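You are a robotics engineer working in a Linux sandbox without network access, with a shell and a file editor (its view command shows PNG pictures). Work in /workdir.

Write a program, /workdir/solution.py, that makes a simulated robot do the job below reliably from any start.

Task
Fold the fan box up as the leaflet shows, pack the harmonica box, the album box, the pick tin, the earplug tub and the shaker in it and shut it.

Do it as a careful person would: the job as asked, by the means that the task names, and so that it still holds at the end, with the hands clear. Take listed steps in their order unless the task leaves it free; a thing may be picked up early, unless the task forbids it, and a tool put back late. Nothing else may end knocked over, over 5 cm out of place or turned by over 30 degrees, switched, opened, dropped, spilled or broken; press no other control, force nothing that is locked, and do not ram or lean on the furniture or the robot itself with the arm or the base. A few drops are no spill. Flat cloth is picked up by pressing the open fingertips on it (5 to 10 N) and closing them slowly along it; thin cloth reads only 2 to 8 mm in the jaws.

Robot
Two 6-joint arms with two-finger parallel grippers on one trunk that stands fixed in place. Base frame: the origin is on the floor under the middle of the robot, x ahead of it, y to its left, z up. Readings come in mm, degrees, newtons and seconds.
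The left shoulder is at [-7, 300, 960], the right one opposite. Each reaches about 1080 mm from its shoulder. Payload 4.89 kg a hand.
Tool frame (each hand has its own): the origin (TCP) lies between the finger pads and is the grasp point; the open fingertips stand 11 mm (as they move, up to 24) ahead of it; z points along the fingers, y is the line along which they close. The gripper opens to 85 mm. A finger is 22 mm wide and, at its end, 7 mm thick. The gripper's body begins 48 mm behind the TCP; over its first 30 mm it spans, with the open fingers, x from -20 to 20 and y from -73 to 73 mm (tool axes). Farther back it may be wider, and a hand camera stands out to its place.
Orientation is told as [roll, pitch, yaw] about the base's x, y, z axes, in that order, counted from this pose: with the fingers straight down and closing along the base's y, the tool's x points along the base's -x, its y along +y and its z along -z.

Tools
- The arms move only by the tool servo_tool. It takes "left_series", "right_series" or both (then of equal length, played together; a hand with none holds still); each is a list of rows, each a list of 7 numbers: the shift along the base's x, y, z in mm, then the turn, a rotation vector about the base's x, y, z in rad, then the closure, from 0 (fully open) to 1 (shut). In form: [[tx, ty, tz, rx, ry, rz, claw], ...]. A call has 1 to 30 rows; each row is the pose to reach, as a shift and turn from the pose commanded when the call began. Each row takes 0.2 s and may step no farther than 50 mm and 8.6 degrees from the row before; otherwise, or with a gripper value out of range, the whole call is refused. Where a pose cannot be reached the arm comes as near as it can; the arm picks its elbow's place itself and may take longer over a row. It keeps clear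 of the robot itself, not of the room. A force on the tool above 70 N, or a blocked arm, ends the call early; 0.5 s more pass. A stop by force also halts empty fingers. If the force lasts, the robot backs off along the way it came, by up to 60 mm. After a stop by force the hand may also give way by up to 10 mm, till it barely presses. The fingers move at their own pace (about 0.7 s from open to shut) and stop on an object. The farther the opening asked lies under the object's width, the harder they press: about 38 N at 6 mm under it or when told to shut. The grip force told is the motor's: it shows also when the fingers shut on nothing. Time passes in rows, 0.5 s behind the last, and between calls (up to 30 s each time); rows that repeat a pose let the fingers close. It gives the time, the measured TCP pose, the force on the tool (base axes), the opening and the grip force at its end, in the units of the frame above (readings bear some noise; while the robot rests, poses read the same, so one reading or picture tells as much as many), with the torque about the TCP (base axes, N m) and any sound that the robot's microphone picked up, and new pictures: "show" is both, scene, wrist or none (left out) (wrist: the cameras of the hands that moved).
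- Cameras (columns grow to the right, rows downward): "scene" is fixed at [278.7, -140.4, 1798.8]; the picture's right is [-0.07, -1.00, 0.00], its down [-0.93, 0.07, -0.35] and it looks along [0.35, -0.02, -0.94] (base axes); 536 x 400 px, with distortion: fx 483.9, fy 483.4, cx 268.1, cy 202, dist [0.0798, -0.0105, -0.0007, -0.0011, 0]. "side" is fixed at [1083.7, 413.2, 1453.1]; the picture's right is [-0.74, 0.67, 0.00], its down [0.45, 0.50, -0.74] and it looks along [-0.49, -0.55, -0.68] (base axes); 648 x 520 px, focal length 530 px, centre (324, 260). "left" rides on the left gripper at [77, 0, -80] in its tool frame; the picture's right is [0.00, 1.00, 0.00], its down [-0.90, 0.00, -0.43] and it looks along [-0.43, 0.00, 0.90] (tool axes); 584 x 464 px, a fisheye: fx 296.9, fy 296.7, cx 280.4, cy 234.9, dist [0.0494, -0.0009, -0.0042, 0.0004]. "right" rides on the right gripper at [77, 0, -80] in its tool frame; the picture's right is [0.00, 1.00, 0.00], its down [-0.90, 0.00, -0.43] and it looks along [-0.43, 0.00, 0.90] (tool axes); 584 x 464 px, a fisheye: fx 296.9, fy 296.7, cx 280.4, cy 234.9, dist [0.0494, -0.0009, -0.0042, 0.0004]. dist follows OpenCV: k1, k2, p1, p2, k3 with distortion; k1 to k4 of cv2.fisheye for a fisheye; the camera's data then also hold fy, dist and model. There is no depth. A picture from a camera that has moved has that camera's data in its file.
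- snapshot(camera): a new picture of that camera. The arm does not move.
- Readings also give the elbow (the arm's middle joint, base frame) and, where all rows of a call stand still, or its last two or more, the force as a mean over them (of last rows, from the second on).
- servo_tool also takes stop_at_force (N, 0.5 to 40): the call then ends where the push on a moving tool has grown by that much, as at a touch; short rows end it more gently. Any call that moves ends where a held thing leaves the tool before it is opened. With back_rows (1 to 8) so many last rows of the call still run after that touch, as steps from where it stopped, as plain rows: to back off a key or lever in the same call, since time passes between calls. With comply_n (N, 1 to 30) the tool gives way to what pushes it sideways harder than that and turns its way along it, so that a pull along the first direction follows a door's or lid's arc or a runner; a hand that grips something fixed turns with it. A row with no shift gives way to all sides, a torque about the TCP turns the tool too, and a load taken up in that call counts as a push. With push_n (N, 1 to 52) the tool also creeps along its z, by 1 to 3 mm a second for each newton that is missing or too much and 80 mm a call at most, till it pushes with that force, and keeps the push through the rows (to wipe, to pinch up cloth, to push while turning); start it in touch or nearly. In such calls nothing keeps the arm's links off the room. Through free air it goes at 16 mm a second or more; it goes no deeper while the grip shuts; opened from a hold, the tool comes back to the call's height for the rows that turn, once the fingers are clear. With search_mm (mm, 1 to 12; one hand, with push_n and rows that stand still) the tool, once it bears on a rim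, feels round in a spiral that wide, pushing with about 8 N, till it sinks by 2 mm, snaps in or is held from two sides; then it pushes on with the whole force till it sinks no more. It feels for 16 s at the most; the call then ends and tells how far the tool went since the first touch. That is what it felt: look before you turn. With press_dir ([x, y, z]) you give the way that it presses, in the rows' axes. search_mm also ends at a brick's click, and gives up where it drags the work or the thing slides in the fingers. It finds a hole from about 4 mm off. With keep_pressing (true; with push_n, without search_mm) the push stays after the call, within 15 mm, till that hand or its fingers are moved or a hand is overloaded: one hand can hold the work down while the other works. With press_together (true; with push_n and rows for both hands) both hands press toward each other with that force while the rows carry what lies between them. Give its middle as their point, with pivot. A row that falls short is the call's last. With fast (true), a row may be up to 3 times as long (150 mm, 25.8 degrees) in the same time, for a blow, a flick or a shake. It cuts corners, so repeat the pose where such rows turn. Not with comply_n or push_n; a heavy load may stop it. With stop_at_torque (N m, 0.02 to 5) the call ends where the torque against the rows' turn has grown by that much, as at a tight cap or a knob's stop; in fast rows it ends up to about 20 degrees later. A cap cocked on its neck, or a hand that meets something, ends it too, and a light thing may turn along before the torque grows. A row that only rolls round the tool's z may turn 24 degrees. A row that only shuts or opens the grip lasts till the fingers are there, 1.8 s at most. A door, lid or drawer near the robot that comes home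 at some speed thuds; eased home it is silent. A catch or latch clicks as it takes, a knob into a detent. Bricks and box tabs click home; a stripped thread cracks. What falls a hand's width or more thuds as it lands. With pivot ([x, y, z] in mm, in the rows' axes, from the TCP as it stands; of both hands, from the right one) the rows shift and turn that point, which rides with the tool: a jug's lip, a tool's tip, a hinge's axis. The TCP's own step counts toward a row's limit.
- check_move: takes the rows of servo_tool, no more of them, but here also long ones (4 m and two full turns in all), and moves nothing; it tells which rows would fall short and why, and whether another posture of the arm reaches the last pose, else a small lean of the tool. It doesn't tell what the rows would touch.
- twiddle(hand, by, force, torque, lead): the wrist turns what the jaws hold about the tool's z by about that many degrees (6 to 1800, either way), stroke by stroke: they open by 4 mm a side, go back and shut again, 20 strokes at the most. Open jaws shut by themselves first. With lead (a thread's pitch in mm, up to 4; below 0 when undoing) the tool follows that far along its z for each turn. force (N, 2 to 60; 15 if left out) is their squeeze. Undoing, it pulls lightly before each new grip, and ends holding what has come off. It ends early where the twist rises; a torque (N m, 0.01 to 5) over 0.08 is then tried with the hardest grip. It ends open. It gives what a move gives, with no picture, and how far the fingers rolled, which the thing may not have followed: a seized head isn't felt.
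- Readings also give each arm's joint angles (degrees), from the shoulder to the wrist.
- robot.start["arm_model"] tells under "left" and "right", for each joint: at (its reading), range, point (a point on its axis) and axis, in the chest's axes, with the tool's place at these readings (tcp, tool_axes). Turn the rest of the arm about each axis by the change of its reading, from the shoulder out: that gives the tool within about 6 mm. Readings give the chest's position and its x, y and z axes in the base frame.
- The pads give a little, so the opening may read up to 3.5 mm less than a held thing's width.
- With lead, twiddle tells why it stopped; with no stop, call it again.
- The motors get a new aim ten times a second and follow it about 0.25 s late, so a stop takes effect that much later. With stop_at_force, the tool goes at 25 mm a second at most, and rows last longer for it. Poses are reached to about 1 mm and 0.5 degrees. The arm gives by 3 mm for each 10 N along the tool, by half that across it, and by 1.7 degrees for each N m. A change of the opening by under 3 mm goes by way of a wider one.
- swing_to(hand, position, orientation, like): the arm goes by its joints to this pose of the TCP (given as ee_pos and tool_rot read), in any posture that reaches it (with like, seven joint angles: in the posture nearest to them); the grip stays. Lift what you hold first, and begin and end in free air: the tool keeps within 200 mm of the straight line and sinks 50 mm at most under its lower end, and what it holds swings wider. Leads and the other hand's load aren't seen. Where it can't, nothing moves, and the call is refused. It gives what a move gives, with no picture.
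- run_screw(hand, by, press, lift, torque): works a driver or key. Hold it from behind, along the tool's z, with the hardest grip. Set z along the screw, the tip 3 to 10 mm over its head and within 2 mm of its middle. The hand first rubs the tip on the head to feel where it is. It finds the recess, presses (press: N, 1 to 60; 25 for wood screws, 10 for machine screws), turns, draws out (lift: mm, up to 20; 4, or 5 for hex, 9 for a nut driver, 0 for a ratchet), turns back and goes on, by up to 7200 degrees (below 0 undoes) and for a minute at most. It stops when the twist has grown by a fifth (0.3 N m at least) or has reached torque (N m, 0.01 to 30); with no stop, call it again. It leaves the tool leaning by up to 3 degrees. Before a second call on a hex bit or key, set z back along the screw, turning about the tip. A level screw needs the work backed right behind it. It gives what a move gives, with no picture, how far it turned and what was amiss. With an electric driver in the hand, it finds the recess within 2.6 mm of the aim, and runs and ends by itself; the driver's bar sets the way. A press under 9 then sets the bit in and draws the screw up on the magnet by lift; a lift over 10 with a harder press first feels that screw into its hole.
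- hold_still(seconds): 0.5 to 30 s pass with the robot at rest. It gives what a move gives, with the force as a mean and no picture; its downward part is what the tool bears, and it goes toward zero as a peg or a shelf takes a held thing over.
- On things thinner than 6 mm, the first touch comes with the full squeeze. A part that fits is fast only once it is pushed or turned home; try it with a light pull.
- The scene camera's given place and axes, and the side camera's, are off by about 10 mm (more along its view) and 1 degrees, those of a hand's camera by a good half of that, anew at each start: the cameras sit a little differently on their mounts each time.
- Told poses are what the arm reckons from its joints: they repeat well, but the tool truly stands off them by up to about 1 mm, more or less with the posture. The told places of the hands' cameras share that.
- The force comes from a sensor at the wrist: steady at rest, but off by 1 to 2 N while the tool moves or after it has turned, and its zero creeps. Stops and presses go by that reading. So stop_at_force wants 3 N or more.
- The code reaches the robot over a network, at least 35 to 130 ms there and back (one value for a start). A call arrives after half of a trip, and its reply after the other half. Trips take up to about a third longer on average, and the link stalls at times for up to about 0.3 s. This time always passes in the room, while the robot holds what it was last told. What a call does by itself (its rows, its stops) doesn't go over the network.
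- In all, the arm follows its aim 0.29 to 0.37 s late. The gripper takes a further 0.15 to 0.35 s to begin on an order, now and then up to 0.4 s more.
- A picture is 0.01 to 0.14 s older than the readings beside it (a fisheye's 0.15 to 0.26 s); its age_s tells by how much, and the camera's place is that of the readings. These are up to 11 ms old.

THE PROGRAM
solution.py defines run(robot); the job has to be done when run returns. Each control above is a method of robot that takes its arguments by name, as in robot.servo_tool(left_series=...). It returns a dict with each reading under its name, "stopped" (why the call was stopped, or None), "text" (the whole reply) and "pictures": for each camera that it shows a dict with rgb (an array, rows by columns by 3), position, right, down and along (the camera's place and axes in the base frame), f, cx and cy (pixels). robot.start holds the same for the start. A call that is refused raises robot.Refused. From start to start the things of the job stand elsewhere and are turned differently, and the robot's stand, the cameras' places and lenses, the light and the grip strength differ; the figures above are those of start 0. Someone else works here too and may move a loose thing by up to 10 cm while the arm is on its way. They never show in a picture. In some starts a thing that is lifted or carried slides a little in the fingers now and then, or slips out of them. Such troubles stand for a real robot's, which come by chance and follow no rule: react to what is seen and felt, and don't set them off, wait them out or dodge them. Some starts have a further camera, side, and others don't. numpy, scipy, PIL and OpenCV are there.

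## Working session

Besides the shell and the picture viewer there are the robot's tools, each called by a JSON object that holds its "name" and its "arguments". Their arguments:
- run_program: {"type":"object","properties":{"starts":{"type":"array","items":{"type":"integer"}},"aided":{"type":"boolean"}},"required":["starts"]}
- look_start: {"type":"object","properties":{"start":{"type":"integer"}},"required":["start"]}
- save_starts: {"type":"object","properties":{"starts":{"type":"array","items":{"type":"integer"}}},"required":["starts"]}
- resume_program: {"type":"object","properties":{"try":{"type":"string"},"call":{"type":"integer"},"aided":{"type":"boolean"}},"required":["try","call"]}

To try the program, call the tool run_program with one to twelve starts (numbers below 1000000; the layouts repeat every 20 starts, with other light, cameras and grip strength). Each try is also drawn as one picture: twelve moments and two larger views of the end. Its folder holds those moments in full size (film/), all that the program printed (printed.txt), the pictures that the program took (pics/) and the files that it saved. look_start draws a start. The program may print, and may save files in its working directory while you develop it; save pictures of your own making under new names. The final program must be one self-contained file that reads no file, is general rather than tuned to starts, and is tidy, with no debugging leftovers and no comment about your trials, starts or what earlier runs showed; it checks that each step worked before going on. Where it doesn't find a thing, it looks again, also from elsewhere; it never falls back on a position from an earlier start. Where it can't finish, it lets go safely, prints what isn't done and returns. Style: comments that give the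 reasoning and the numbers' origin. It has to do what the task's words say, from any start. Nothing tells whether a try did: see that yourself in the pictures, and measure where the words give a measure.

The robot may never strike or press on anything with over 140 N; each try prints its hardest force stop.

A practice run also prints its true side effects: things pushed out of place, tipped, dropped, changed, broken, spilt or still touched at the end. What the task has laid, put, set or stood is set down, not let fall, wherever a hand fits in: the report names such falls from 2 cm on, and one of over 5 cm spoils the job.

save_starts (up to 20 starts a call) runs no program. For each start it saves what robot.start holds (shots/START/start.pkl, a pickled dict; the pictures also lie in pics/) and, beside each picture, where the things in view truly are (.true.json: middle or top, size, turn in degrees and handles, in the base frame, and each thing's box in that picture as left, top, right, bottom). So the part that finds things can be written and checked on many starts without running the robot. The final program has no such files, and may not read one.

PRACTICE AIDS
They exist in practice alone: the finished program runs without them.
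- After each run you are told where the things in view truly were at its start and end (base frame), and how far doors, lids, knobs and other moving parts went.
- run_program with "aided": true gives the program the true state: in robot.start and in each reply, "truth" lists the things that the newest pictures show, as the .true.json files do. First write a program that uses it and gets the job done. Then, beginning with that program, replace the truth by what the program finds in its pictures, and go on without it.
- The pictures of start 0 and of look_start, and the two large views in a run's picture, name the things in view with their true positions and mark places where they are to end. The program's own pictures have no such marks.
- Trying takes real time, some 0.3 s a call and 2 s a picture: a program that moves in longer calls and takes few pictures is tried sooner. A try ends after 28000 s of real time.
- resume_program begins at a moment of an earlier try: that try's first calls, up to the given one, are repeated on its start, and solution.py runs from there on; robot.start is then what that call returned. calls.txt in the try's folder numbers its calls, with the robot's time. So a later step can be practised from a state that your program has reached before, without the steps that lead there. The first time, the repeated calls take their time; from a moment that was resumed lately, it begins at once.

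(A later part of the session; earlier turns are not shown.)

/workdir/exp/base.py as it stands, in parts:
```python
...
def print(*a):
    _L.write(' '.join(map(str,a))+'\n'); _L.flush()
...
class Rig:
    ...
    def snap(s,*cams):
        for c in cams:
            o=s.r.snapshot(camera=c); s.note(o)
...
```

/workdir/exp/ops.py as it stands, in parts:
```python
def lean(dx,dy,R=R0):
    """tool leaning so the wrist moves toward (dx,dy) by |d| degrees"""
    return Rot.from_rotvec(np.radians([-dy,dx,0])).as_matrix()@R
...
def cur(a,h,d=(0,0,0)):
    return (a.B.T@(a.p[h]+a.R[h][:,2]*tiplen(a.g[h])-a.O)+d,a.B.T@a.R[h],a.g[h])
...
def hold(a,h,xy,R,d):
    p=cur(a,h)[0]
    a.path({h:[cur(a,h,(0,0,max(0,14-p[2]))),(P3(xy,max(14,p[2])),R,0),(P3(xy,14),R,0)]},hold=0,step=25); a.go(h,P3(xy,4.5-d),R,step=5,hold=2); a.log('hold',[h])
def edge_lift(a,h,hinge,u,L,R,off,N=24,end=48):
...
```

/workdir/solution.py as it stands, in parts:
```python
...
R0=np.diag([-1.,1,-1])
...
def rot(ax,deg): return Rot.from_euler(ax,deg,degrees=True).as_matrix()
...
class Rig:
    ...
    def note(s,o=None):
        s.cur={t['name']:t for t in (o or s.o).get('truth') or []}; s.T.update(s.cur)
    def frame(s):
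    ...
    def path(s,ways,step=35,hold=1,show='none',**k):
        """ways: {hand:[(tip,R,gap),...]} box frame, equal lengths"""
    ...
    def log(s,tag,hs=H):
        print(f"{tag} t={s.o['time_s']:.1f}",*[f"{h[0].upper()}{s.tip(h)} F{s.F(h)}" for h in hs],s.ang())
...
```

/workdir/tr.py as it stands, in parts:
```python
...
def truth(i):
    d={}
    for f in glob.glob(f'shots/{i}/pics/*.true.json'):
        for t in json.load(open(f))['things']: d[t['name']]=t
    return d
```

```bash
cd /workdir && for f in exp/e1.py exp/e2.py exp/e3.py cam.py tr.py; do echo "=== $f"; cat $f; done; ls runs; ls runs/002_start0/pics | head -50
```

```text
=== exp/e1.py
def run(robot):
    a=Rig(robot); a.frame()
    RR=lean(0,-35)
    a.path({'left':[((-80,30,100),R0,0)],'right':[((0,-100,100),RR,0)]})
    hold(a,'right',(10,-10),RR,17)
    edge_lift(a,'left',(-91.5,0),(-1,0),48,R0,11)
    over(a,'left',(-91.5,30),(-1,0),48,R0,11,[])
    W=lambda d,z:((-91.5-11-d,30,z),R0,0)
    for d,z,t in ((-25,25,0),(-25,25,0),(-25,25,10),(-25,25,30),(-34,14,0),(-36,10,0),(-38,6,0),(-38,6,10),(-38,0,0)):
        a.path({'left':[W(30,35),W(0,33),W(-15,31),W(-25,25),W(d,z)]},step=12,hold=2)
        if t: a.o=robot.hold_still(seconds=t); a.note()
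        a.log(f'{d} {z} {t}',['left'])
        a.path({'left':[W(-15,31),W(0,35),W(30,40)]},step=15); print('     ',a.ang())
    a.o=robot.hold_still(seconds=30); a.note(); print(a.ang())
=== exp/e2.py
def run(robot):
    a=Rig(robot); a.sync('right')
    R9=rot('z',90)@R0
    a.path({'right':[((0,-170,80),R9,0)]},show='wrist'); a.frame()
    edge_lift(a,'right',(0,-144.4),(0,-1),53,R9,11,N=16,end=50)
    if a.T['fan box wall top']['now']<8: return
    # y of the leading finger's pad, tip z, gap
    W=lambda y,z,t,g=0:((0,y-g/2,z),lean(0,-t),g)
    def go(*w,**k):
        a.path({'right':[W(*x) for x in w]},step=7,hold=2,**k); a.log(str(w[-1]),['right'])
    go((-210,5,35),(-196,5,35))
    go((-188,22,35),(-175,40,35))
    go((-158,58,35))
    go((-135,72,30),show='wrist')
    go((-115,78,20))
    go((-103,80,15))
    go((-90,80,10),show='wrist'); a.snap('side')
    go((-78,74,5))
    go((-70,62,0),show='both')
    go((-66,52,0)); a.snap('side','left')
=== exp/e3.py
def run(robot):
    a=Rig(robot)
    # y of the leading finger's pad, tip z, gap
    W=lambda y,z,t,g=0:((0,y-g/2,z),lean(0,-t),g)
    def go(*w,**k):
        a.path({'right':[W(*x) for x in w]},step=7,hold=2,**k); a.log(str(w[-1]),['right'])
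    go((-210,5,35),(-196,5,35))
    go((-188,22,35),(-175,40,35))
    go((-158,58,35))
    go((-135,72,30),show='wrist')
    go((-115,78,20))
    go((-103,80,15))
    go((-90,80,10),show='wrist'); a.snap('side')
    go((-78,74,5))
    go((-70,62,0),show='both')
    go((-66,52,0)); a.snap('side','left')
=== cam.py
import numpy as np, cv2, json
def project(c,P):
    P=np.asarray(P,float); d=P-np.asarray(c['position'])
    x=d@np.asarray(c['right']); y=d@np.asarray(c['down']); z=d@np.asarray(c['along'])
    k=c.get('dist'); m=c.get('model')
    if m=='fisheye':
        r=np.hypot(x,y)+1e-9; t=np.arctan2(r,z); t2=t*t
        s=t*(1+t2*(k[0]+t2*(k[1]+t2*(k[2]+t2*k[3]))))/r
        u,v=x*s,y*s
    else:
        u,v=x/z,y/z
        if k is not None:
            r2=u*u+v*v; s=1+r2*(k[0]+r2*(k[1]+r2*k[4]))
            u,v=u*s+2*k[2]*u*v+k[3]*(r2+2*u*u), v*s+k[2]*(r2+2*v*v)+2*k[3]*u*v
    return np.stack([c['f']*u+c['cx'],c.get('fy',c['f'])*v+c['cy']],-1)
def load(p):
    c=json.load(open(p[:-4]+'.json')); c['rgb']=cv2.imread(p)[:,:,::-1].copy(); return c
def ortho(c,org,yaw,xr,yr,z,s):
    # rows: box x, cols: box y
    xs=np.arange(xr[0],xr[1],1/s); ys=np.arange(yr[0],yr[1],1/s)
    X,Y=np.meshgrid(xs,ys,indexing='ij'); a=np.radians(yaw)
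    P=np.stack([org[0]+X*np.cos(a)-Y*np.sin(a),org[1]+X*np.sin(a)+Y*np.cos(a),X*0+z],-1)
    uv=project(c,P).astype(np.float32)
    return cv2.remap(c['rgb'],uv[...,0],uv[...,1],cv2.INTER_CUBIC)
def grid(im,xr,yr,s,step=20):
    im=np.ascontiguousarray(im[:,:,::-1])
    for x in range(int(np.ceil(xr[0]/step))*step,int(xr[1]),step):
        for y in range(int(np.ceil(yr[0]/step))*step,int(yr[1]),step):
            cv2.circle(im,(int((y-yr[0])*s),int((x-xr[0])*s)),1,(255,0,0),-1)
        cv2.putText(im,str(x),(2,int((x-xr[0])*s)+4),0,.4,(255,255,255),1)
    for y in range(int(np.ceil(yr[0]/step))*step,int(yr[1]),step):
        cv2.putText(im,str(y),(int((y-yr[0])*s)-12,12),0,.4,(255,255,255),1)
    return im
=== tr.py
import json,glob
def truth(i):
    d={}
    for f in glob.glob(f'shots/{i}/pics/*.true.json'):
        for t in json.load(open(f))['things']: d[t['name']]=t
    return d
002_start0
003_start3
004_start3
005_start3
006_start3
007_start3
008_start3
009_start3
010_start3
011_start3
012_start3
013_start3
014_start3
015_start3
016_start3
000_left.json
000_left.png
000_right.json
000_right.png
000_scene.json
000_scene.png
000_side.json
000_side.png
002_right.json
002_right.png
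004_right.json
004_right.png
005_right.json
005_right.png
006_right.json
006_right.png
008_right.json
008_right.png
009_right.json
009_right.png
011_right.json
011_right.png
012_right.json
012_right.png
013_right.json
013_right.png
016_left.json
016_left.png
018_left.json
018_left.png
019_left.json
019_left.png
020_left.json
020_left.png
022_left.json
022_left.png
023_left.json
023_left.png
023_scene.json
023_scene.png
024_side.json
024_side.png
025_left.json
025_left.png
025_scene.json
025_scene.png
026_side.json
026_side.png
```

View /workdir/start0/pics/000_scene.png

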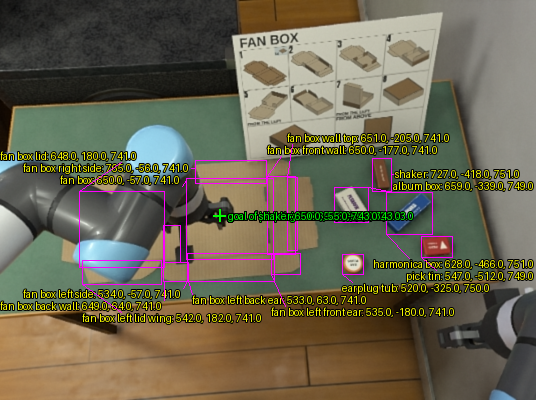

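View /workdir/start0/pics/000_side.png

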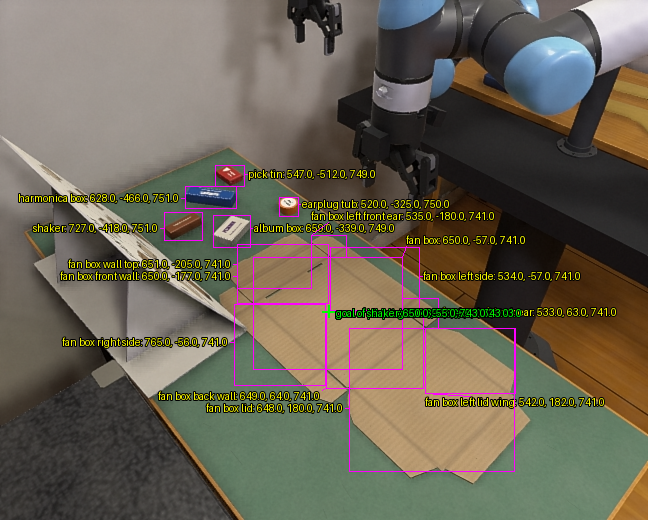

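```bash
cd /workdir && cat runs/015_start3/log.txt; cat runs/016_start3/log.txt; ./vw 015 side left right; python3 -c "
from tr import *
import json
for k,v in truth(3).items(): print(json.dumps(v))"
```

```text
(-196, 5, 35) t=172.3 R[   0.3 -197.7    5.6] F[-0.6 -7.5  2.2] LS=73 RS=68 LFE=92 LBE=97 RBE=92 IW=16 box[553, 78, 741] 0 t0
(-175, 40, 35) t=174.9 R[   0.5 -175.9   40.5] F[-0.5 -6.   2.3] LS=73 RS=68 LFE=92 LBE=97 RBE=92 FW=7 WT=12 IW=40 box[553, 78, 741] 0 t0
(-158, 58, 35) t=176.8 R[   0.4 -158.1   58.2] F[-0.3 -4.6  1.6] LS=73 RS=68 LFE=92 LBE=97 RBE=92 FW=21 WT=14 IW=46 box[553, 78, 741] 0 t0
(-135, 72, 30) t=178.9 R[   0.5 -135.    72.5] F[-0.8 -3.3  1.4] LS=73 LFE=92 RFE=93 LBE=97 RBE=92 FW=38 WT=13 IW=51 box[553, 78, 741] 0 t0
(-115, 78, 20) t=180.9 R[   0.5 -114.9   78.8] F[-0.1 -3.2  2.1] LS=73 LFE=92 RFE=93 LBE=97 RBE=92 FW=52 WT=13 IW=53 box[553, 78, 741] 0 t0
(-103, 80, 15) t=182.7 R[   0.3 -102.9   80.3] F[ 0.6 -1.7  2.3] LS=73 LFE=92 RFE=93 LBE=97 RBE=92 FW=61 WT=12 IW=54 box[553, 78, 741] 0 t0
(-90, 80, 10) t=184.4 R[  0.4 -89.3  80.1] F[ 0.  -1.2  2.6] LS=73 LFE=92 RFE=93 LBE=97 RBE=92 FW=71 WT=12 IW=53 box[553, 78, 741] 0 t0
(-78, 74, 5) t=186.3 R[  0.5 -77.7  75. ] F[ 0.3 -0.1  3.3] LS=73 LFE=92 RFE=93 LBE=97 RBE=92 FW=78 WT=12 IW=60 box[553, 78, 741] 0 t0
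(-70, 62, 0) t=188.0 R[  0.5 -67.7  67. ] F[-0.5  1.9 11. ] LS=74 LFE=93 RFE=101 LBE=97 RBE=92 FW=84 WT=12 IW=68 box[553, 78, 741] 0 t0
(-66, 52, 0) t=189.6 R[  0.9 -61.6  61.5] F[-1.4  7.4 20.9] LS=75 LFE=103 RFE=112 LBE=97 RBE=92 FW=91 WT=11 IW=70 box[553, 78, 741] 0 t0
frame [576.8  19.8 740. ] 1.22
hold t=8.0 R[10.2 -9.9  3.8] F[-9.1 -1.5 39.5]  box[577, 20, 741] 1 t0
touch t=11.5 L[-87.3   0.    2.3] F[-1.   0.4  3.5]  box[577, 20, 741] 1 t0
low t=15.0 L[-157.    -0.3    0.5] F[-0.2 -0.   1.3]  box[577, 20, 741] 1 t0
press t=16.9 L[-148.8   -0.1    0.5] F[-19.8   1.4   3.3] R[11.7 -9.9  3.8] F[ 3.  -0.8 35.7]  box[578, 20, 741] 1 t0
lift t=19.4 L[-135.1    0.2   32. ] F[-22.3   4.   13.1] R[ 13.2 -10.1   3.9] F[ 7.8 -0.3 33.7] LS=41 box[580, 20, 741] 1 t0
rel t=22.0 L[-159.2   -0.5    3.4] F[0.4 0.2 0.3] LS=16 box[580, 20, 741] 1 t0
135 t=27.5 L[-78.7  29.1  26. ] F[-4.7 -0.9  3.4] LS=130 box[580, 20, 741] 1 t0
rel t=30.5 L[-133.1   29.5   70.1] F[-0.6 -0.2  0.1] LS=68 box[580, 20, 741] 1 t0
-25 25 0 t=33.7 L[-78.3  29.5  25.2] F[-4.9 -0.1  2.8] LS=132 box[580, 20, 741] 1 t0
      LS=72 box[580, 20, 741] 1 t0
-25 25 0 t=38.5 L[-78.5  29.4  25.2] F[-4.8 -1.1  2.7] LS=131 box[580, 20, 741] 1 t0
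      LS=74 box[580, 20, 741] 1 t0
-25 25 10 t=54.0 L[-78.3  29.6  24.9] F[-4.8  0.7  2.8] LS=132 box[580, 20, 741] 1 t0
      LS=78 box[580, 20, 741] 1 t0
-25 25 30 t=89.6 L[-78.3  29.8  25.1] F[-4.1 -1.2  3. ] LS=132 box[581, 20, 741] 1 t0
      LS=78 box[581, 20, 741] 1 t0
-34 14 0 t=94.7 L[-72.5  29.4  19.1] F[-18.    1.6  16.5] LS=146 LFE=-25 LBE=-25 box[581, 20, 741] 1 t0
      LS=82 LFE=-10 LBE=-10 box[581, 20, 741] 1 t0
-36 10 0 t=99.9 L[-70.5  29.4  16.2] F[-19.9   1.8  22.1] LS=152 LFE=-46 LBE=-46 box[581, 20, 741] 1 t0
      LS=85 LFE=-26 LBE=-26 box[581, 20, 741] 1 t0
-38 6 0 t=105.2 L[-68.5  29.3  12.1] F[-17.9   1.3  20.5] LS=161 LFE=-77 LBE=-77 box[581, 20, 741] 1 t0
      LS=89 LFE=-37 LBE=-37 box[581, 20, 741] 1 t0
-38 6 10 t=121.4 L[-68.   29.6  12.2] F[-16.1   1.6  17.9] LS=161 LFE=-78 LBE=-78 box[581, 20, 741] 1 t0
      LS=96 LFE=-44 LBE=-44 box[581, 20, 741] 1 t0
-38 0 0 t=127.1 L[-68.6  29.5  11.1] F[-19.2   2.6  29.5] LS=162 LFE=-79 LBE=-79 box[581, 20, 741] 1 t0
      LS=96 LFE=-45 LBE=-45 box[581, 20, 741] 1 t0
LS=96 LFE=-45 LBE=-45 box[581, 20, 741] 1 t0
{"name": "fan box", "centre": [577.0, 20.0, 741.0], "size": [183.0, 193.0, 3.0], "yaw": 1.0, "tilt": 0, "foot_top_z": [740.0, 743.0], "box": [186, 100, 345, 232]}
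{"name": "harmonica box", "centre": [567.0, -400.0, 751.0], "size": [106.0, 31.0, 23.0], "yaw": 107.0, "tilt": 0, "foot_top_z": [740.0, 763.0], "box": [-3, 157, 49, 201]}
{"name": "fan box inside", "top": [577.0, 21.0, 743.0], "size": [156.0, 156.0], "yaw": 1.0}
{"name": "album box", "centre": [662.0, -233.0, 749.0], "size": [70.0, 45.0, 18.0], "yaw": 90.0, "tilt": 0, "foot_top_z": [740.0, 758.0], "box": [86, 214, 134, 245]}
{"name": "pick tin", "centre": [511.0, -273.0, 749.0], "size": [58.0, 40.0, 18.0], "yaw": -18.0, "tilt": 0, "foot_top_z": [740.0, 758.0], "box": [54, 111, 87, 163]}
{"name": "earplug tub", "centre": [584.0, -268.0, 750.0], "size": [42.0, 42.0, 21.0], "yaw": -86.0, "tilt": 0, "foot_top_z": [740.0, 761.0], "box": [66, 169, 96, 200]}
{"name": "shaker", "centre": [647.0, -404.0, 751.0], "size": [75.0, 28.0, 22.0], "yaw": -58.0, "tilt": 0, "foot_top_z": [740.0, 762.0], "box": [17, 205, 48, 240]}
{"name": "fan box left side", "centre": [461.0, 17.0, 741.0], "moves": "turns", "axis": [-0.02, 1.0, 0.0], "pivot": [485.0, 18.0, 741.0], "now": 0.0, "shut_open": [90.0, 0.0], "box": [188, 63, 341, 106]}
{"name": "fan box back wall", "centre": [574.0, 140.0, 741.0], "moves": "turns", "axis": [1.0, 0.02, 0.0], "pivot": [575.0, 116.0, 741.0], "now": -0.0, "shut_open": [90.0, 0.0], "box": [332, 99, 383, 230]}
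{"name": "fan box right side", "centre": [692.0, 22.0, 741.0], "moves": "turns", "axis": [0.02, -1.0, 0.0], "pivot": [668.0, 22.0, 741.0], "now": 0.0, "shut_open": [90.0, 0.0], "box": [207, 230, 334, 260]}
{"name": "fan box left back ear", "centre": [459.0, 137.0, 741.0], "handles": [[468.0, 158.0, 741.0]], "moves": "turns", "axis": [1.0, 0.02, 0.0], "pivot": [458.0, 110.0, 741.0], "now": 0.0, "shut_open": [90.0, 0.0], "box": [336, 64, 383, 101]}
{"name": "fan box front wall", "centre": [579.0, -101.0, 741.0], "moves": "turns", "axis": [-1.0, -0.02, 0.0], "pivot": [579.0, -77.0, 741.0], "now": -0.0, "shut_open": [90.0, 0.0], "box": [150, 103, 210, 234]}
{"name": "fan box right back ear", "centre": [689.0, 142.0, 741.0], "handles": [[685.0, 163.0, 741.0]], "moves": "turns", "axis": [1.0, 0.02, 0.0], "pivot": [691.0, 115.0, 741.0], "now": 0.0, "shut_open": [90.0, 0.0], "box": [332, 230, 370, 256]}
{"name": "fan box wall top", "centre": [580.0, -128.0, 741.0], "moves": "turns", "axis": [-1.0, -0.02, 0.0], "pivot": [580.0, -125.0, 741.0], "now": -0.0, "shut_open": [90.0, 0.0], "box": [147, 110, 180, 231]}
{"name": "fan box left front ear", "centre": [464.0, -105.0, 741.0], "handles": [[474.0, -128.0, 741.0]], "moves": "turns", "axis": [-1.0, -0.02, 0.0], "pivot": [462.0, -76.0, 741.0], "now": -0.0, "shut_open": [90.0, 0.0], "box": [146, 70, 197, 109]}
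{"name": "fan box right front ear", "centre": [695.0, -100.0, 741.0], "handles": [[691.0, -123.0, 741.0]], "moves": "turns", "axis": [-1.0, -0.02, 0.0], "pivot": [695.0, -71.0, 741.0], "now": -0.0, "shut_open": [90.0, 0.0], "box": [171, 234, 211, 260]}
```

View /workdir/view/a.png

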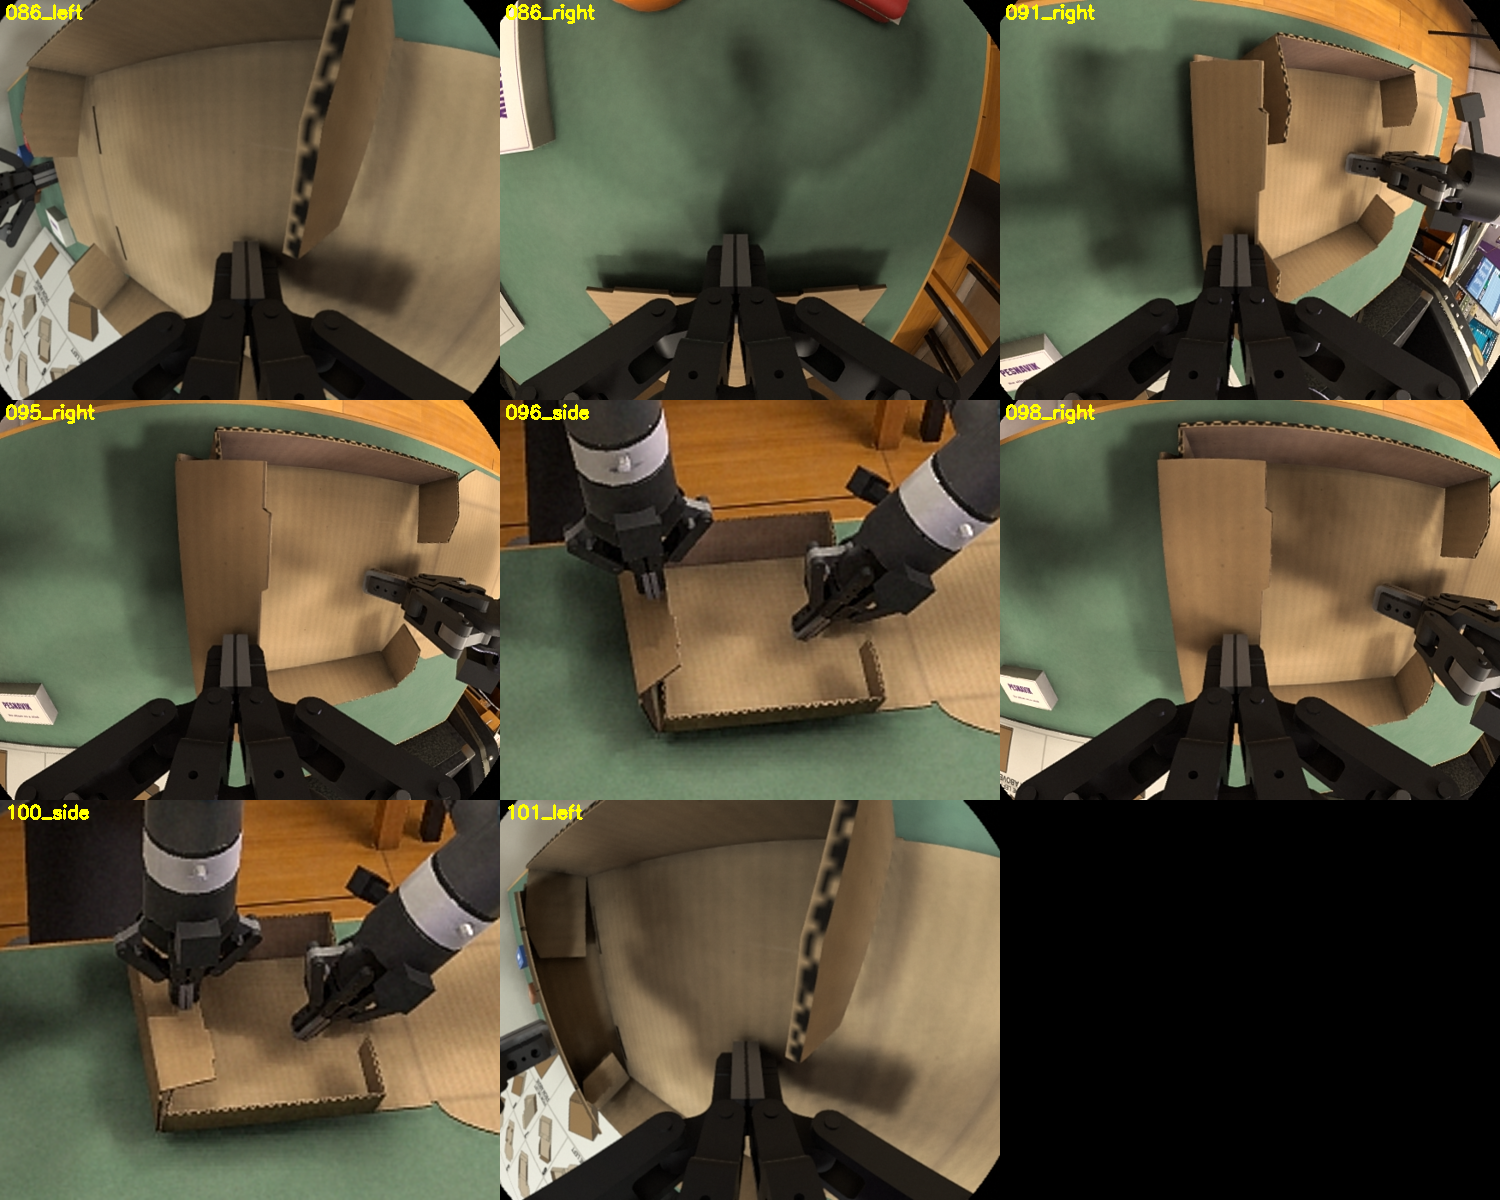

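```bash
cd /workdir && cat >> exp/ops.py <<'EOF'
def side(a,sx):
    u=np.array([sx,0.]); hinge=u*91.5
    edge_lift(a,'left',hinge,u,48,R0,11)
    W=lambda d,z,y=15:((sx*(91.5+11+d),y,z),R0,0)
    a.path({'left':[W(57,3),W(42,3),W(31,16),W(15,28),W(0,34),W(-15,33),W(-26,26),W(-35.5,12)]},step=9,hold=1); a.log('over',['left'])
    a.o=a.r.hold_still(seconds=8); a.note(); a.log('held',['left'])
    a.path({'left':[W(-24,27),W(0,37),W(20,45),W(20,75)]},step=15); a.log('rel',['left'])
def shift(a,x,y):
    R=rot('z',-90)@R0
    a.path({'left':[((-93,20,80),R,45),((-93,20,20),R,45)]},hold=0)
    a.path({'left':[((-92,20,18),R,0)]},hold=5); a.log('grip',['left']); print(a.o['left_finger_gap'])
    a.path({'right':[cur(a,'right',(0,0,30)),cur(a,'right',(0,-60,120))]}); 
    a.O=np.array([x,y,740.]); a.B=np.eye(3)
    a.path({'left':[((-92,20,18),R,0)]},step=12,hold=2); a.log('moved',['left'])
    a.path({'left':[((-92,20,18),R,40)]*4+[((-92,20,80),R,40)]},show='both'); a.log('free',['left']); a.frame()
def ear(a,h,sx,sy,yaw,gend=16):
    R=rot('z',yaw)@R0; z=26
    W=lambda d,e,z,g:((sx*(92.5-d+g/2),sy*(93.2+e),z),R,g)
    a.path({h:[W(-48,36,75,0),W(-48,36,z,0)]},step=30,hold=0); a.log('ear0',[h])
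    a.path({h:[W(0,42,z,0),W(20,30,z,0),W(20,45,z,0),W(20,45,z,70),W(20,45,z,70),W(20,45,z,70),W(22,25,z,70),W(25,5,z,70),W(22,-15,z,70),W(18,-28,z,70)]},step=11); a.log('ear2',[h])
    a.path({h:[W(16,-32,z,50),W(16,-32,z,35),W(gend,-32,z,24),W(gend-1,-32,z,gend)]},step=5,hold=4); a.log('ear3',[h]); print(a.o[h+'_finger_gap'],a.o[h+'_gripper_force'])
    a.path({h:[W(20,-30,z,50),W(30,-10,z,70),W(30,10,30,70),W(30,10,75,70)]},step=15,show='wrist'); a.log('ear4',[h])
EOF
sed -n 1,200p runs/008_start3/log.txt | cut -c1-200 | tail -50; tail -25 runs/009_start3/solution.py 2>/dev/null | cut -c1-200; ls runs/009_start3
```

```text
frame [576.8  19.8 740. ] 1.22
press t=6.2 L[  0.  229.8   2.1] F[-3.   0.8 15.6] R[ 0.1 -0.1  3.8] F[-3.4 -1.2 16.3]  box[577, 20, 741] 1 t0
dragged t=9.3 L[  1.3 228.3   2. ] F[ 0.1 -6.  14.4] R[ 2.6 -2.4  3.9] F[ 2.8 -6.5 15. ]  box[558, 75, 741] 1 t0
up t=11.6 L[-50.3 329.9 149.8] F[-0.1 -0.5  0.9] R[  0.4 -49.7  79.9] F[-0.4 -0.5  0. ]  box[557, 76, 741] 1 t0
frame [557.2  76.1 740. ] 0.7
hold t=16.0 R[ 10.4 -10.2   3.8] F[-8.4 -2.8 38.1]  box[557, 76, 741] 1 t0
touch t=21.1 L[-87.5  -0.4   2.2] F[ 0.3 -1.1  4.6]  box[557, 76, 741] 1 t0
low t=24.5 L[-156.4   -0.     0.2] F[-0.3 -0.7  1.1]  box[557, 76, 741] 1 t0
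press t=26.4 L[-149.     0.3   -0.2] F[-20.4   1.6   4.6] R[ 11.5 -10.3   3.7] F[ 3.5 -1.8 35.7]  box[558, 76, 741] 1 t0
lift t=28.9 L[-135.8    0.9   31.1] F[-24.6   3.1  13.4] R[ 13.1 -10.1   3.6] F[ 9.2 -1.1 33.4] LS=41 box[560, 76, 741] 0 t0
rel t=31.5 L[-159.6   -0.8    3.1] F[-0.1 -0.2  0.3] LS=16 box[560, 76, 741] 0 t0
135 t=37.1 L[-78.6  29.3  25.6] F[-6.1 -0.7  2.4] LS=131 box[561, 76, 741] 0 t0
z14 t=39.0 L[-72.3  29.5  18.8] F[-16.    0.6  16.8] LS=147 LFE=-27 LBE=-27 box[561, 76, 741] 0 t0
rel t=42.1 L[-132.5   29.6   70. ] F[ 0.3 -0.1  0.1] LS=77 LFE=-11 LBE=-11 box[561, 76, 741] 0 t0
hold t=46.0 R[ -9.8 -10.    4. ] F[-8.8 -2.5 37.5] LS=77 LFE=-11 LBE=-11 box[559, 76, 741] 0 t0
frame [559.4  76.4 740. ] 0.3
touch t=52.1 L[86.2 -0.6  2.4] F[0.1 0.5 3.5] LS=77 LFE=-11 box[560, 76, 741] 0 t0
low t=54.6 L[156.4  -0.5   0.8] F[ 0.2 -0.5  0.6] LS=77 LFE=-11 box[560, 76, 741] 0 t0
press t=56.6 L[150.7   0.    3.6] F[22.3 -1.9  0.1] R[-11.7 -10.2   3.9] F[-15.4  -2.6  40.1] LS=77 RS=3 LFE=-11 box[560, 76, 741] 0 t0
lift t=59.1 L[134.6   0.3  36.2] F[14.2 -0.3  8.8] R[-11.6 -10.2   3.9] F[-14.6  -2.4  39.2] LS=77 RS=48 LFE=-11 box[559, 76, 741] 0 t0
rel t=61.7 L[158.9  -0.6   3.5] F[ 0.1 -0.1  1. ] LS=77 RS=20 LFE=-11 box[560, 76, 741] 0 t0
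135 t=67.3 L[79.9 29.7 26.8] F[ 5.4 -0.2  2.3] LS=77 RS=134 LFE=-11 box[560, 77, 741] 0 t0
rel t=70.2 L[131.9  29.7  70.2] F[-0.3 -0.1  0.7] LS=77 RS=70 LFE=-11 box[560, 77, 741] 0 t0
hold t=73.9 R[  0.6 -50.    3.8] F[-4.2 -2.1 20.3] LS=77 RS=70 LFE=-11 box[560, 77, 741] 0 t0
frame [559.6  76.6 740. ] 0.3
ear0 t=78.0 L[124.1 135.2  23.9] F[-0.5  2.1 -3.3] LS=77 RS=70 LFE=-11 box[560, 77, 741] 0 t0
ear1 t=80.4 L[ 74.4 123.5  23.8] F[-0.5  2.5 -4.1] LS=77 RS=86 LFE=-11 RBE=58 box[560, 77, 741] 0 t0
ear2 t=85.3 L[111.9  65.1  24. ] F[-2.   2.  -3.2] LS=77 RS=67 LFE=-11 RBE=150 box[560, 77, 741] 0 t0
   ! ['stopped in row 11 (left hand): the held thing left the tool; the commanded pose is now the measured one']
ear3 t=88.6 L[90.7 61.2 24.1] F[-0.8  1.6 -3.7] LS=77 RS=87 LFE=-11 RBE=172 box[560, 77, 741] 0 t0
10.1 0.7
ear4 t=91.3 L[ 99.5 102.7  75.4] F[-0.4  2.2 -4.5] LS=77 RS=68 LFE=-11 RBE=93 box[560, 77, 741] 0 t0
ear0 t=95.7 L[-125.   135.1   24.2] F[-0.3  1.5 -3.6] LS=77 RS=68 LFE=-11 LBE=-11 box[560, 77, 741] 0 t0
ear1 t=98.1 L[-75.1 122.9  24.5] F[-1.5  2.1 -4.9] LS=88 RS=68 LFE=-11 LBE=54 box[561, 76, 741] 0 t0
ear2 t=103.0 L[-111.8   65.2   24.6] F[ 0.3  2.9 -4. ] LS=73 RS=68 LFE=-11 LBE=156 box[561, 76, 741] 0 t0
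ear3 t=107.4 L[-92.6  60.7  24.4] F[ 1.6  2.2 -4.1] LS=89 RS=68 LFE=-11 LBE=172 box[555, 77, 741] 0 t0
9.2 8.2
ear4 t=110.2 L[-100.4  103.    75.4] F[-0.3  2.  -4.3] LS=76 RS=68 LFE=-11 LBE=98 box[552, 78, 741] 0 t0
    for d,z in zend:
        a.path({h:[W(d,z)]},step=4,hold=2); a.log(f'z{z}',[h])
    a.path({h:[W(-25*k,25*k),W(0,35*k),W(30,45),W(30,70)]},step=12,show='wrist'); a.log('rel',[h])
def ear(a,h,sx,sy,yaw,gend=12):
    """sx: side (-1 near), sy: -1 front"""
    R=rot('z',yaw)@R0
    # d: inward distance of the sweeping pad's face from the wall plane, e: outward distance of the finger's middle from the ear hinge
    W=lambda d,e,z,g:((sx*(94.5-d+g/2),sy*(93.2+e),z),R,g)
    a.path({h:[W(-30,42,75,0),W(-30,42,24,0)]},step=25,show='wrist'); a.log('ear0',[h])
    a.path({h:[W(0,42,24,0),W(20,30,24,0)]},step=8); a.log('ear1',[h])
    a.path({h:[W(20,45,24,0),W(20,45,24,70),W(20,45,24,70),W(20,45,24,70),W(22,25,24,70),W(25,5,24,70),W(22,-15,24,70),W(18,-28,24,70)]},step=8,show='wrist'); a.log('ear2',[h])
    a.path({h:[W(16,-32,24,50),W(14,-32,24,35),W(12,-32,24,22),W(gend-2,-32,24,gend)]},step=5,hold=4,show='wrist'); a.log('ear3',[h]); print(a.o[h+'_finger_gap'],a.o[h+'_gripper_force'])
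    a.path({h:[W(20,-30,24,50),W(30,-10,26,70),W(30,10,30,70),W(30,10,75,70)]},step=12,show='wrist'); a.log('ear4',[h])
def run(robot):
    a=Rig(robot)
    RL=lean(0,35)
    a.path({'right':[cur(a,'right',(0,0,25)),((0,-90,90),lean(0,-35),0),((50,-200,100),rot('z',90)@R0,0)],'left':[cur(a,'left'),cur(a,'left',(0,20,20)),((0,90,90),RL,0)]},show='both'); a.frame()
    hold(a,'left',(0,45),RL,11)
    ear(a,'right',1,-1,90,13); a.log('e')
    ear(a,'right',-1,-1,90,13); a.log('e')
    a.path({'right':[((0,-190,90),R0,0)]},show='both'); a.frame(); a.snap('side')
    edge_lift(a,'right',(0,-96.6),(0,-1),101,R0,7.5,N=14,end=45)
    a.snap('side')

STATE=b'\x80\x04\x95\x12\x13\x00\x00\x00\x00\x00\x00(}\x94(\x8c\x04left\x94\x8c\x16numpy._core.multiarray\x94\x8c\x0c_reconstruct\x94\x93\x94\x8c\x05numpy\x94\x8c\x07ndarray\x94\x93\x94K\x00\x85\x94C\
calls.txt
film
film.png
hist.pkl
log.txt
pics
printed.txt
solution.py
```

```bash
cd /workdir && cat > exp/e4.py <<'EOF'
def run(robot):
    a=Rig(robot); a.frame()
    RR=lean(0,-35); RL=lean(0,35); R9=rot('z',90)@R0
    a.path({'left':[((-80,30,100),R0,0)],'right':[((0,-100,100),RR,0)]})
    hold(a,'right',(10,-10),RR,17)
    side(a,-1)
    hold(a,'right',(30,-60),RR,5)
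    shift(a,550,90)
    a.path({'left':[((0,90,100),R0,0),((80,30,100),R0,0)],'right':[((0,-100,100),RR,0)]*2})
    hold(a,'right',(-10,-10),RR,17)
    side(a,1)
    hold(a,'right',(0,-50),RR,11); a.frame()
    ear(a,'left',1,1,-90); ear(a,'left',-1,1,-90)
    a.path({'right':[cur(a,'right',(0,0,25)),((0,-90,90),RR,0),((50,-200,100),R9,0)],'left':[cur(a,'left'),cur(a,'left',(0,20,20)),((0,90,90),RL,0)]},show='both'); a.frame()
    hold(a,'left',(0,45),RL,14)
    ear(a,'right',1,-1,90); ear(a,'right',-1,-1,90)
    a.path({'right':[((0,-170,80),R9,0)]},show='both'); a.frame(); a.snap('side')
    edge_lift(a,'right',(0,-144.4),(0,-1),53,R9,11,N=16,end=50)
    W=lambda y,z,t,g=0:((0,y-g/2,z),lean(0,-t),g)
    def go(*w,**k):
        a.path({'right':[W(*x) for x in w]},step=7,hold=2,**k); a.log(str(w[-1]),['right'])
    go((-210,5,35),(-196,5,35))
    go((-188,22,35),(-175,40,35),(-158,58,35),(-135,72,30),(-115,78,20),(-103,80,15),(-90,80,10))
    go((-78,76,5),(-68,72,0),show='wrist'); a.snap('side')
    go((-68,72,0,50),(-68,72,0,50),(-68,72,0,50))
    go((-62,62,0,50))
    go((-60,52,0,48))
    go((-60,42,0,42),show='wrist'); a.snap('side','left')
    go((-66,32,0,33))
    go((-76,26,0,22),show='wrist'); a.snap('side','left')
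    go((-84,24,0,14),show='wrist'); a.snap('side','left')
    go((-90,24,0,7),show='wrist'); a.snap('side','left'); print(a.o['text'])
    go((-93.3,24,0,0),show='wrist'); a.snap('side','left'); print(a.o['text'])
    go((-70,24,0,46),(-70,24,0,46),show='wrist'); a.snap('side','left')
EOF
./mk exp/ops.py exp/e4.py
```

```text
(no output)
```

{"name": "run_program", "arguments": {"starts": [3], "aided": true}}

```text
start 3: the program ran to its end; ended at 215 s after 86 calls; force stops 0; side effects: fan box is still touched; fan box inner is still touched; picture: runs/017_start3/film.png
truly, at the start (base frame, mm): fan box middle [577.0, 20.0, 741.0], turned 1.0 degrees; harmonica box middle [567.0, -400.0, 751.0], turned 107.0 degrees; fan box inside top [577.0, 21.0, 743.0], turned 1.0 degrees; album box middle [662.0, -233.0, 749.0], turned 90.0 degrees; pick tin middle [511.0, -273.0, 749.0], turned -18.0 degrees; earplug tub middle [584.0, -268.0, 750.0], turned -86.0 degrees; shaker middle [647.0, -404.0, 751.0], turned -58.0 degrees; fan box left side middle [461.0, 17.0, 741.0], turned to 0.0 degrees (shut 90.0, open 0.0); fan box back wall middle [574.0, 140.0, 741.0], turned to -0.0 degrees (shut 90.0, open 0.0); fan box right side middle [692.0, 22.0, 741.0], turned to 0.0 degrees (shut 90.0, open 0.0); fan box left back ear middle [459.0, 137.0, 741.0], turned to 0.0 degrees (shut 90.0, open 0.0); fan box front wall middle [579.0, -101.0, 741.0], turned to -0.0 degrees (shut 90.0, open 0.0); fan box right back ear middle [689.0, 142.0, 741.0], turned to 0.0 degrees (shut 90.0, open 0.0); fan box wall top middle [580.0, -128.0, 741.0], turned to -0.0 degrees (shut 90.0, open 0.0); fan box left front ear middle [464.0, -105.0, 741.0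], turned to -0.0 degrees (shut 90.0, open 0.0); fan box right front ear middle [695.0, -100.0, 741.0], turned to -0.0 degrees (shut 90.0, open 0.0)
truly, at the end (base frame, mm): fan box middle [551.0, 91.0, 741.0], turned 0.0 degrees; harmonica box middle [567.0, -400.0, 751.0], turned 107.0 degrees; fan box inside top [551.0, 92.0, 743.0], turned 0.0 degrees; album box middle [662.0, -233.0, 749.0], turned 90.0 degrees; pick tin middle [511.0, -273.0, 749.0], turned -18.0 degrees; earplug tub middle [584.0, -268.0, 750.0], turned -86.0 degrees; shaker middle [647.0, -404.0, 751.0], turned -58.0 degrees; fan box wall top middle [551.0, -6.0, 792.0], turned to 41.1 degrees (shut 90.0, open 0.0); fan box inner wall middle [551.0, 10.0, 776.0], turned to 103.5 degrees (shut 90.0, open 0.0); fan box front wall middle [551.0, -7.0, 766.0], turned to 87.1 degrees (shut 90.0, open 0.0); fan box back wall middle [550.0, 211.0, 742.0], turned to 0.3 degrees (shut 90.0, open 0.0); fan box left front ear middle [488.0, -3.0, 767.0], turned to 89.3 degrees (shut 90.0, open 0.0); fan box right front ear middle [614.0, -3.0, 767.0], turned to 89.3 degrees (shut 90.0, open 0.0); fan box right back ear middle [616.0, 183.0, 766.0], turned to 93.0 degrees (shut 90.0, open 0.0); fan box left back ear middle [485.0, 183.0, 766.0], turned to 92.0 degrees (shut 90.0, open 0.0); fan box right side middle [643.0, 91.0, 766.0], turned to 87.8 degrees (shut 90.0, open 0.0)
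truly, parts that move: fan box left side turns from 90 (shut) to 0 (open) degrees: 0 at the start, 0 to 157.6 on the way, 84.4 at the end; fan box back wall turns from 90 (shut) to 0 (open) degrees: -0 at the start, -0.4 to 0.3 on the way, 0.3 at the end; fan box right side turns from 90 (shut) to 0 (open) degrees: 0 at the start, 0 to 156.6 on the way, 87.8 at the end; fan box left back ear turns from 90 (shut) to 0 (open) degrees: 0 at the start, -68.1 to 163 on the way, 92 at the end; fan box front wall turns from 90 (shut) to 0 (open) degrees: -0 at the start, -0.1 to 90.8 on the way, 87.1 at the end; fan box right back ear turns from 90 (shut) to 0 (open) degrees: 0 at the start, -64.8 to 163.9 on the way, 93 at the end; fan box wall top turns from 90 (shut) to 0 (open) degrees: -0 at the start, -0 to 57.6 on the way, 41.1 at the end; fan box left front ear turns from 90 (shut) to 0 (open) degrees: -0 at the start, -68.1 to 162.6 on the way, 89.3 at the end
```

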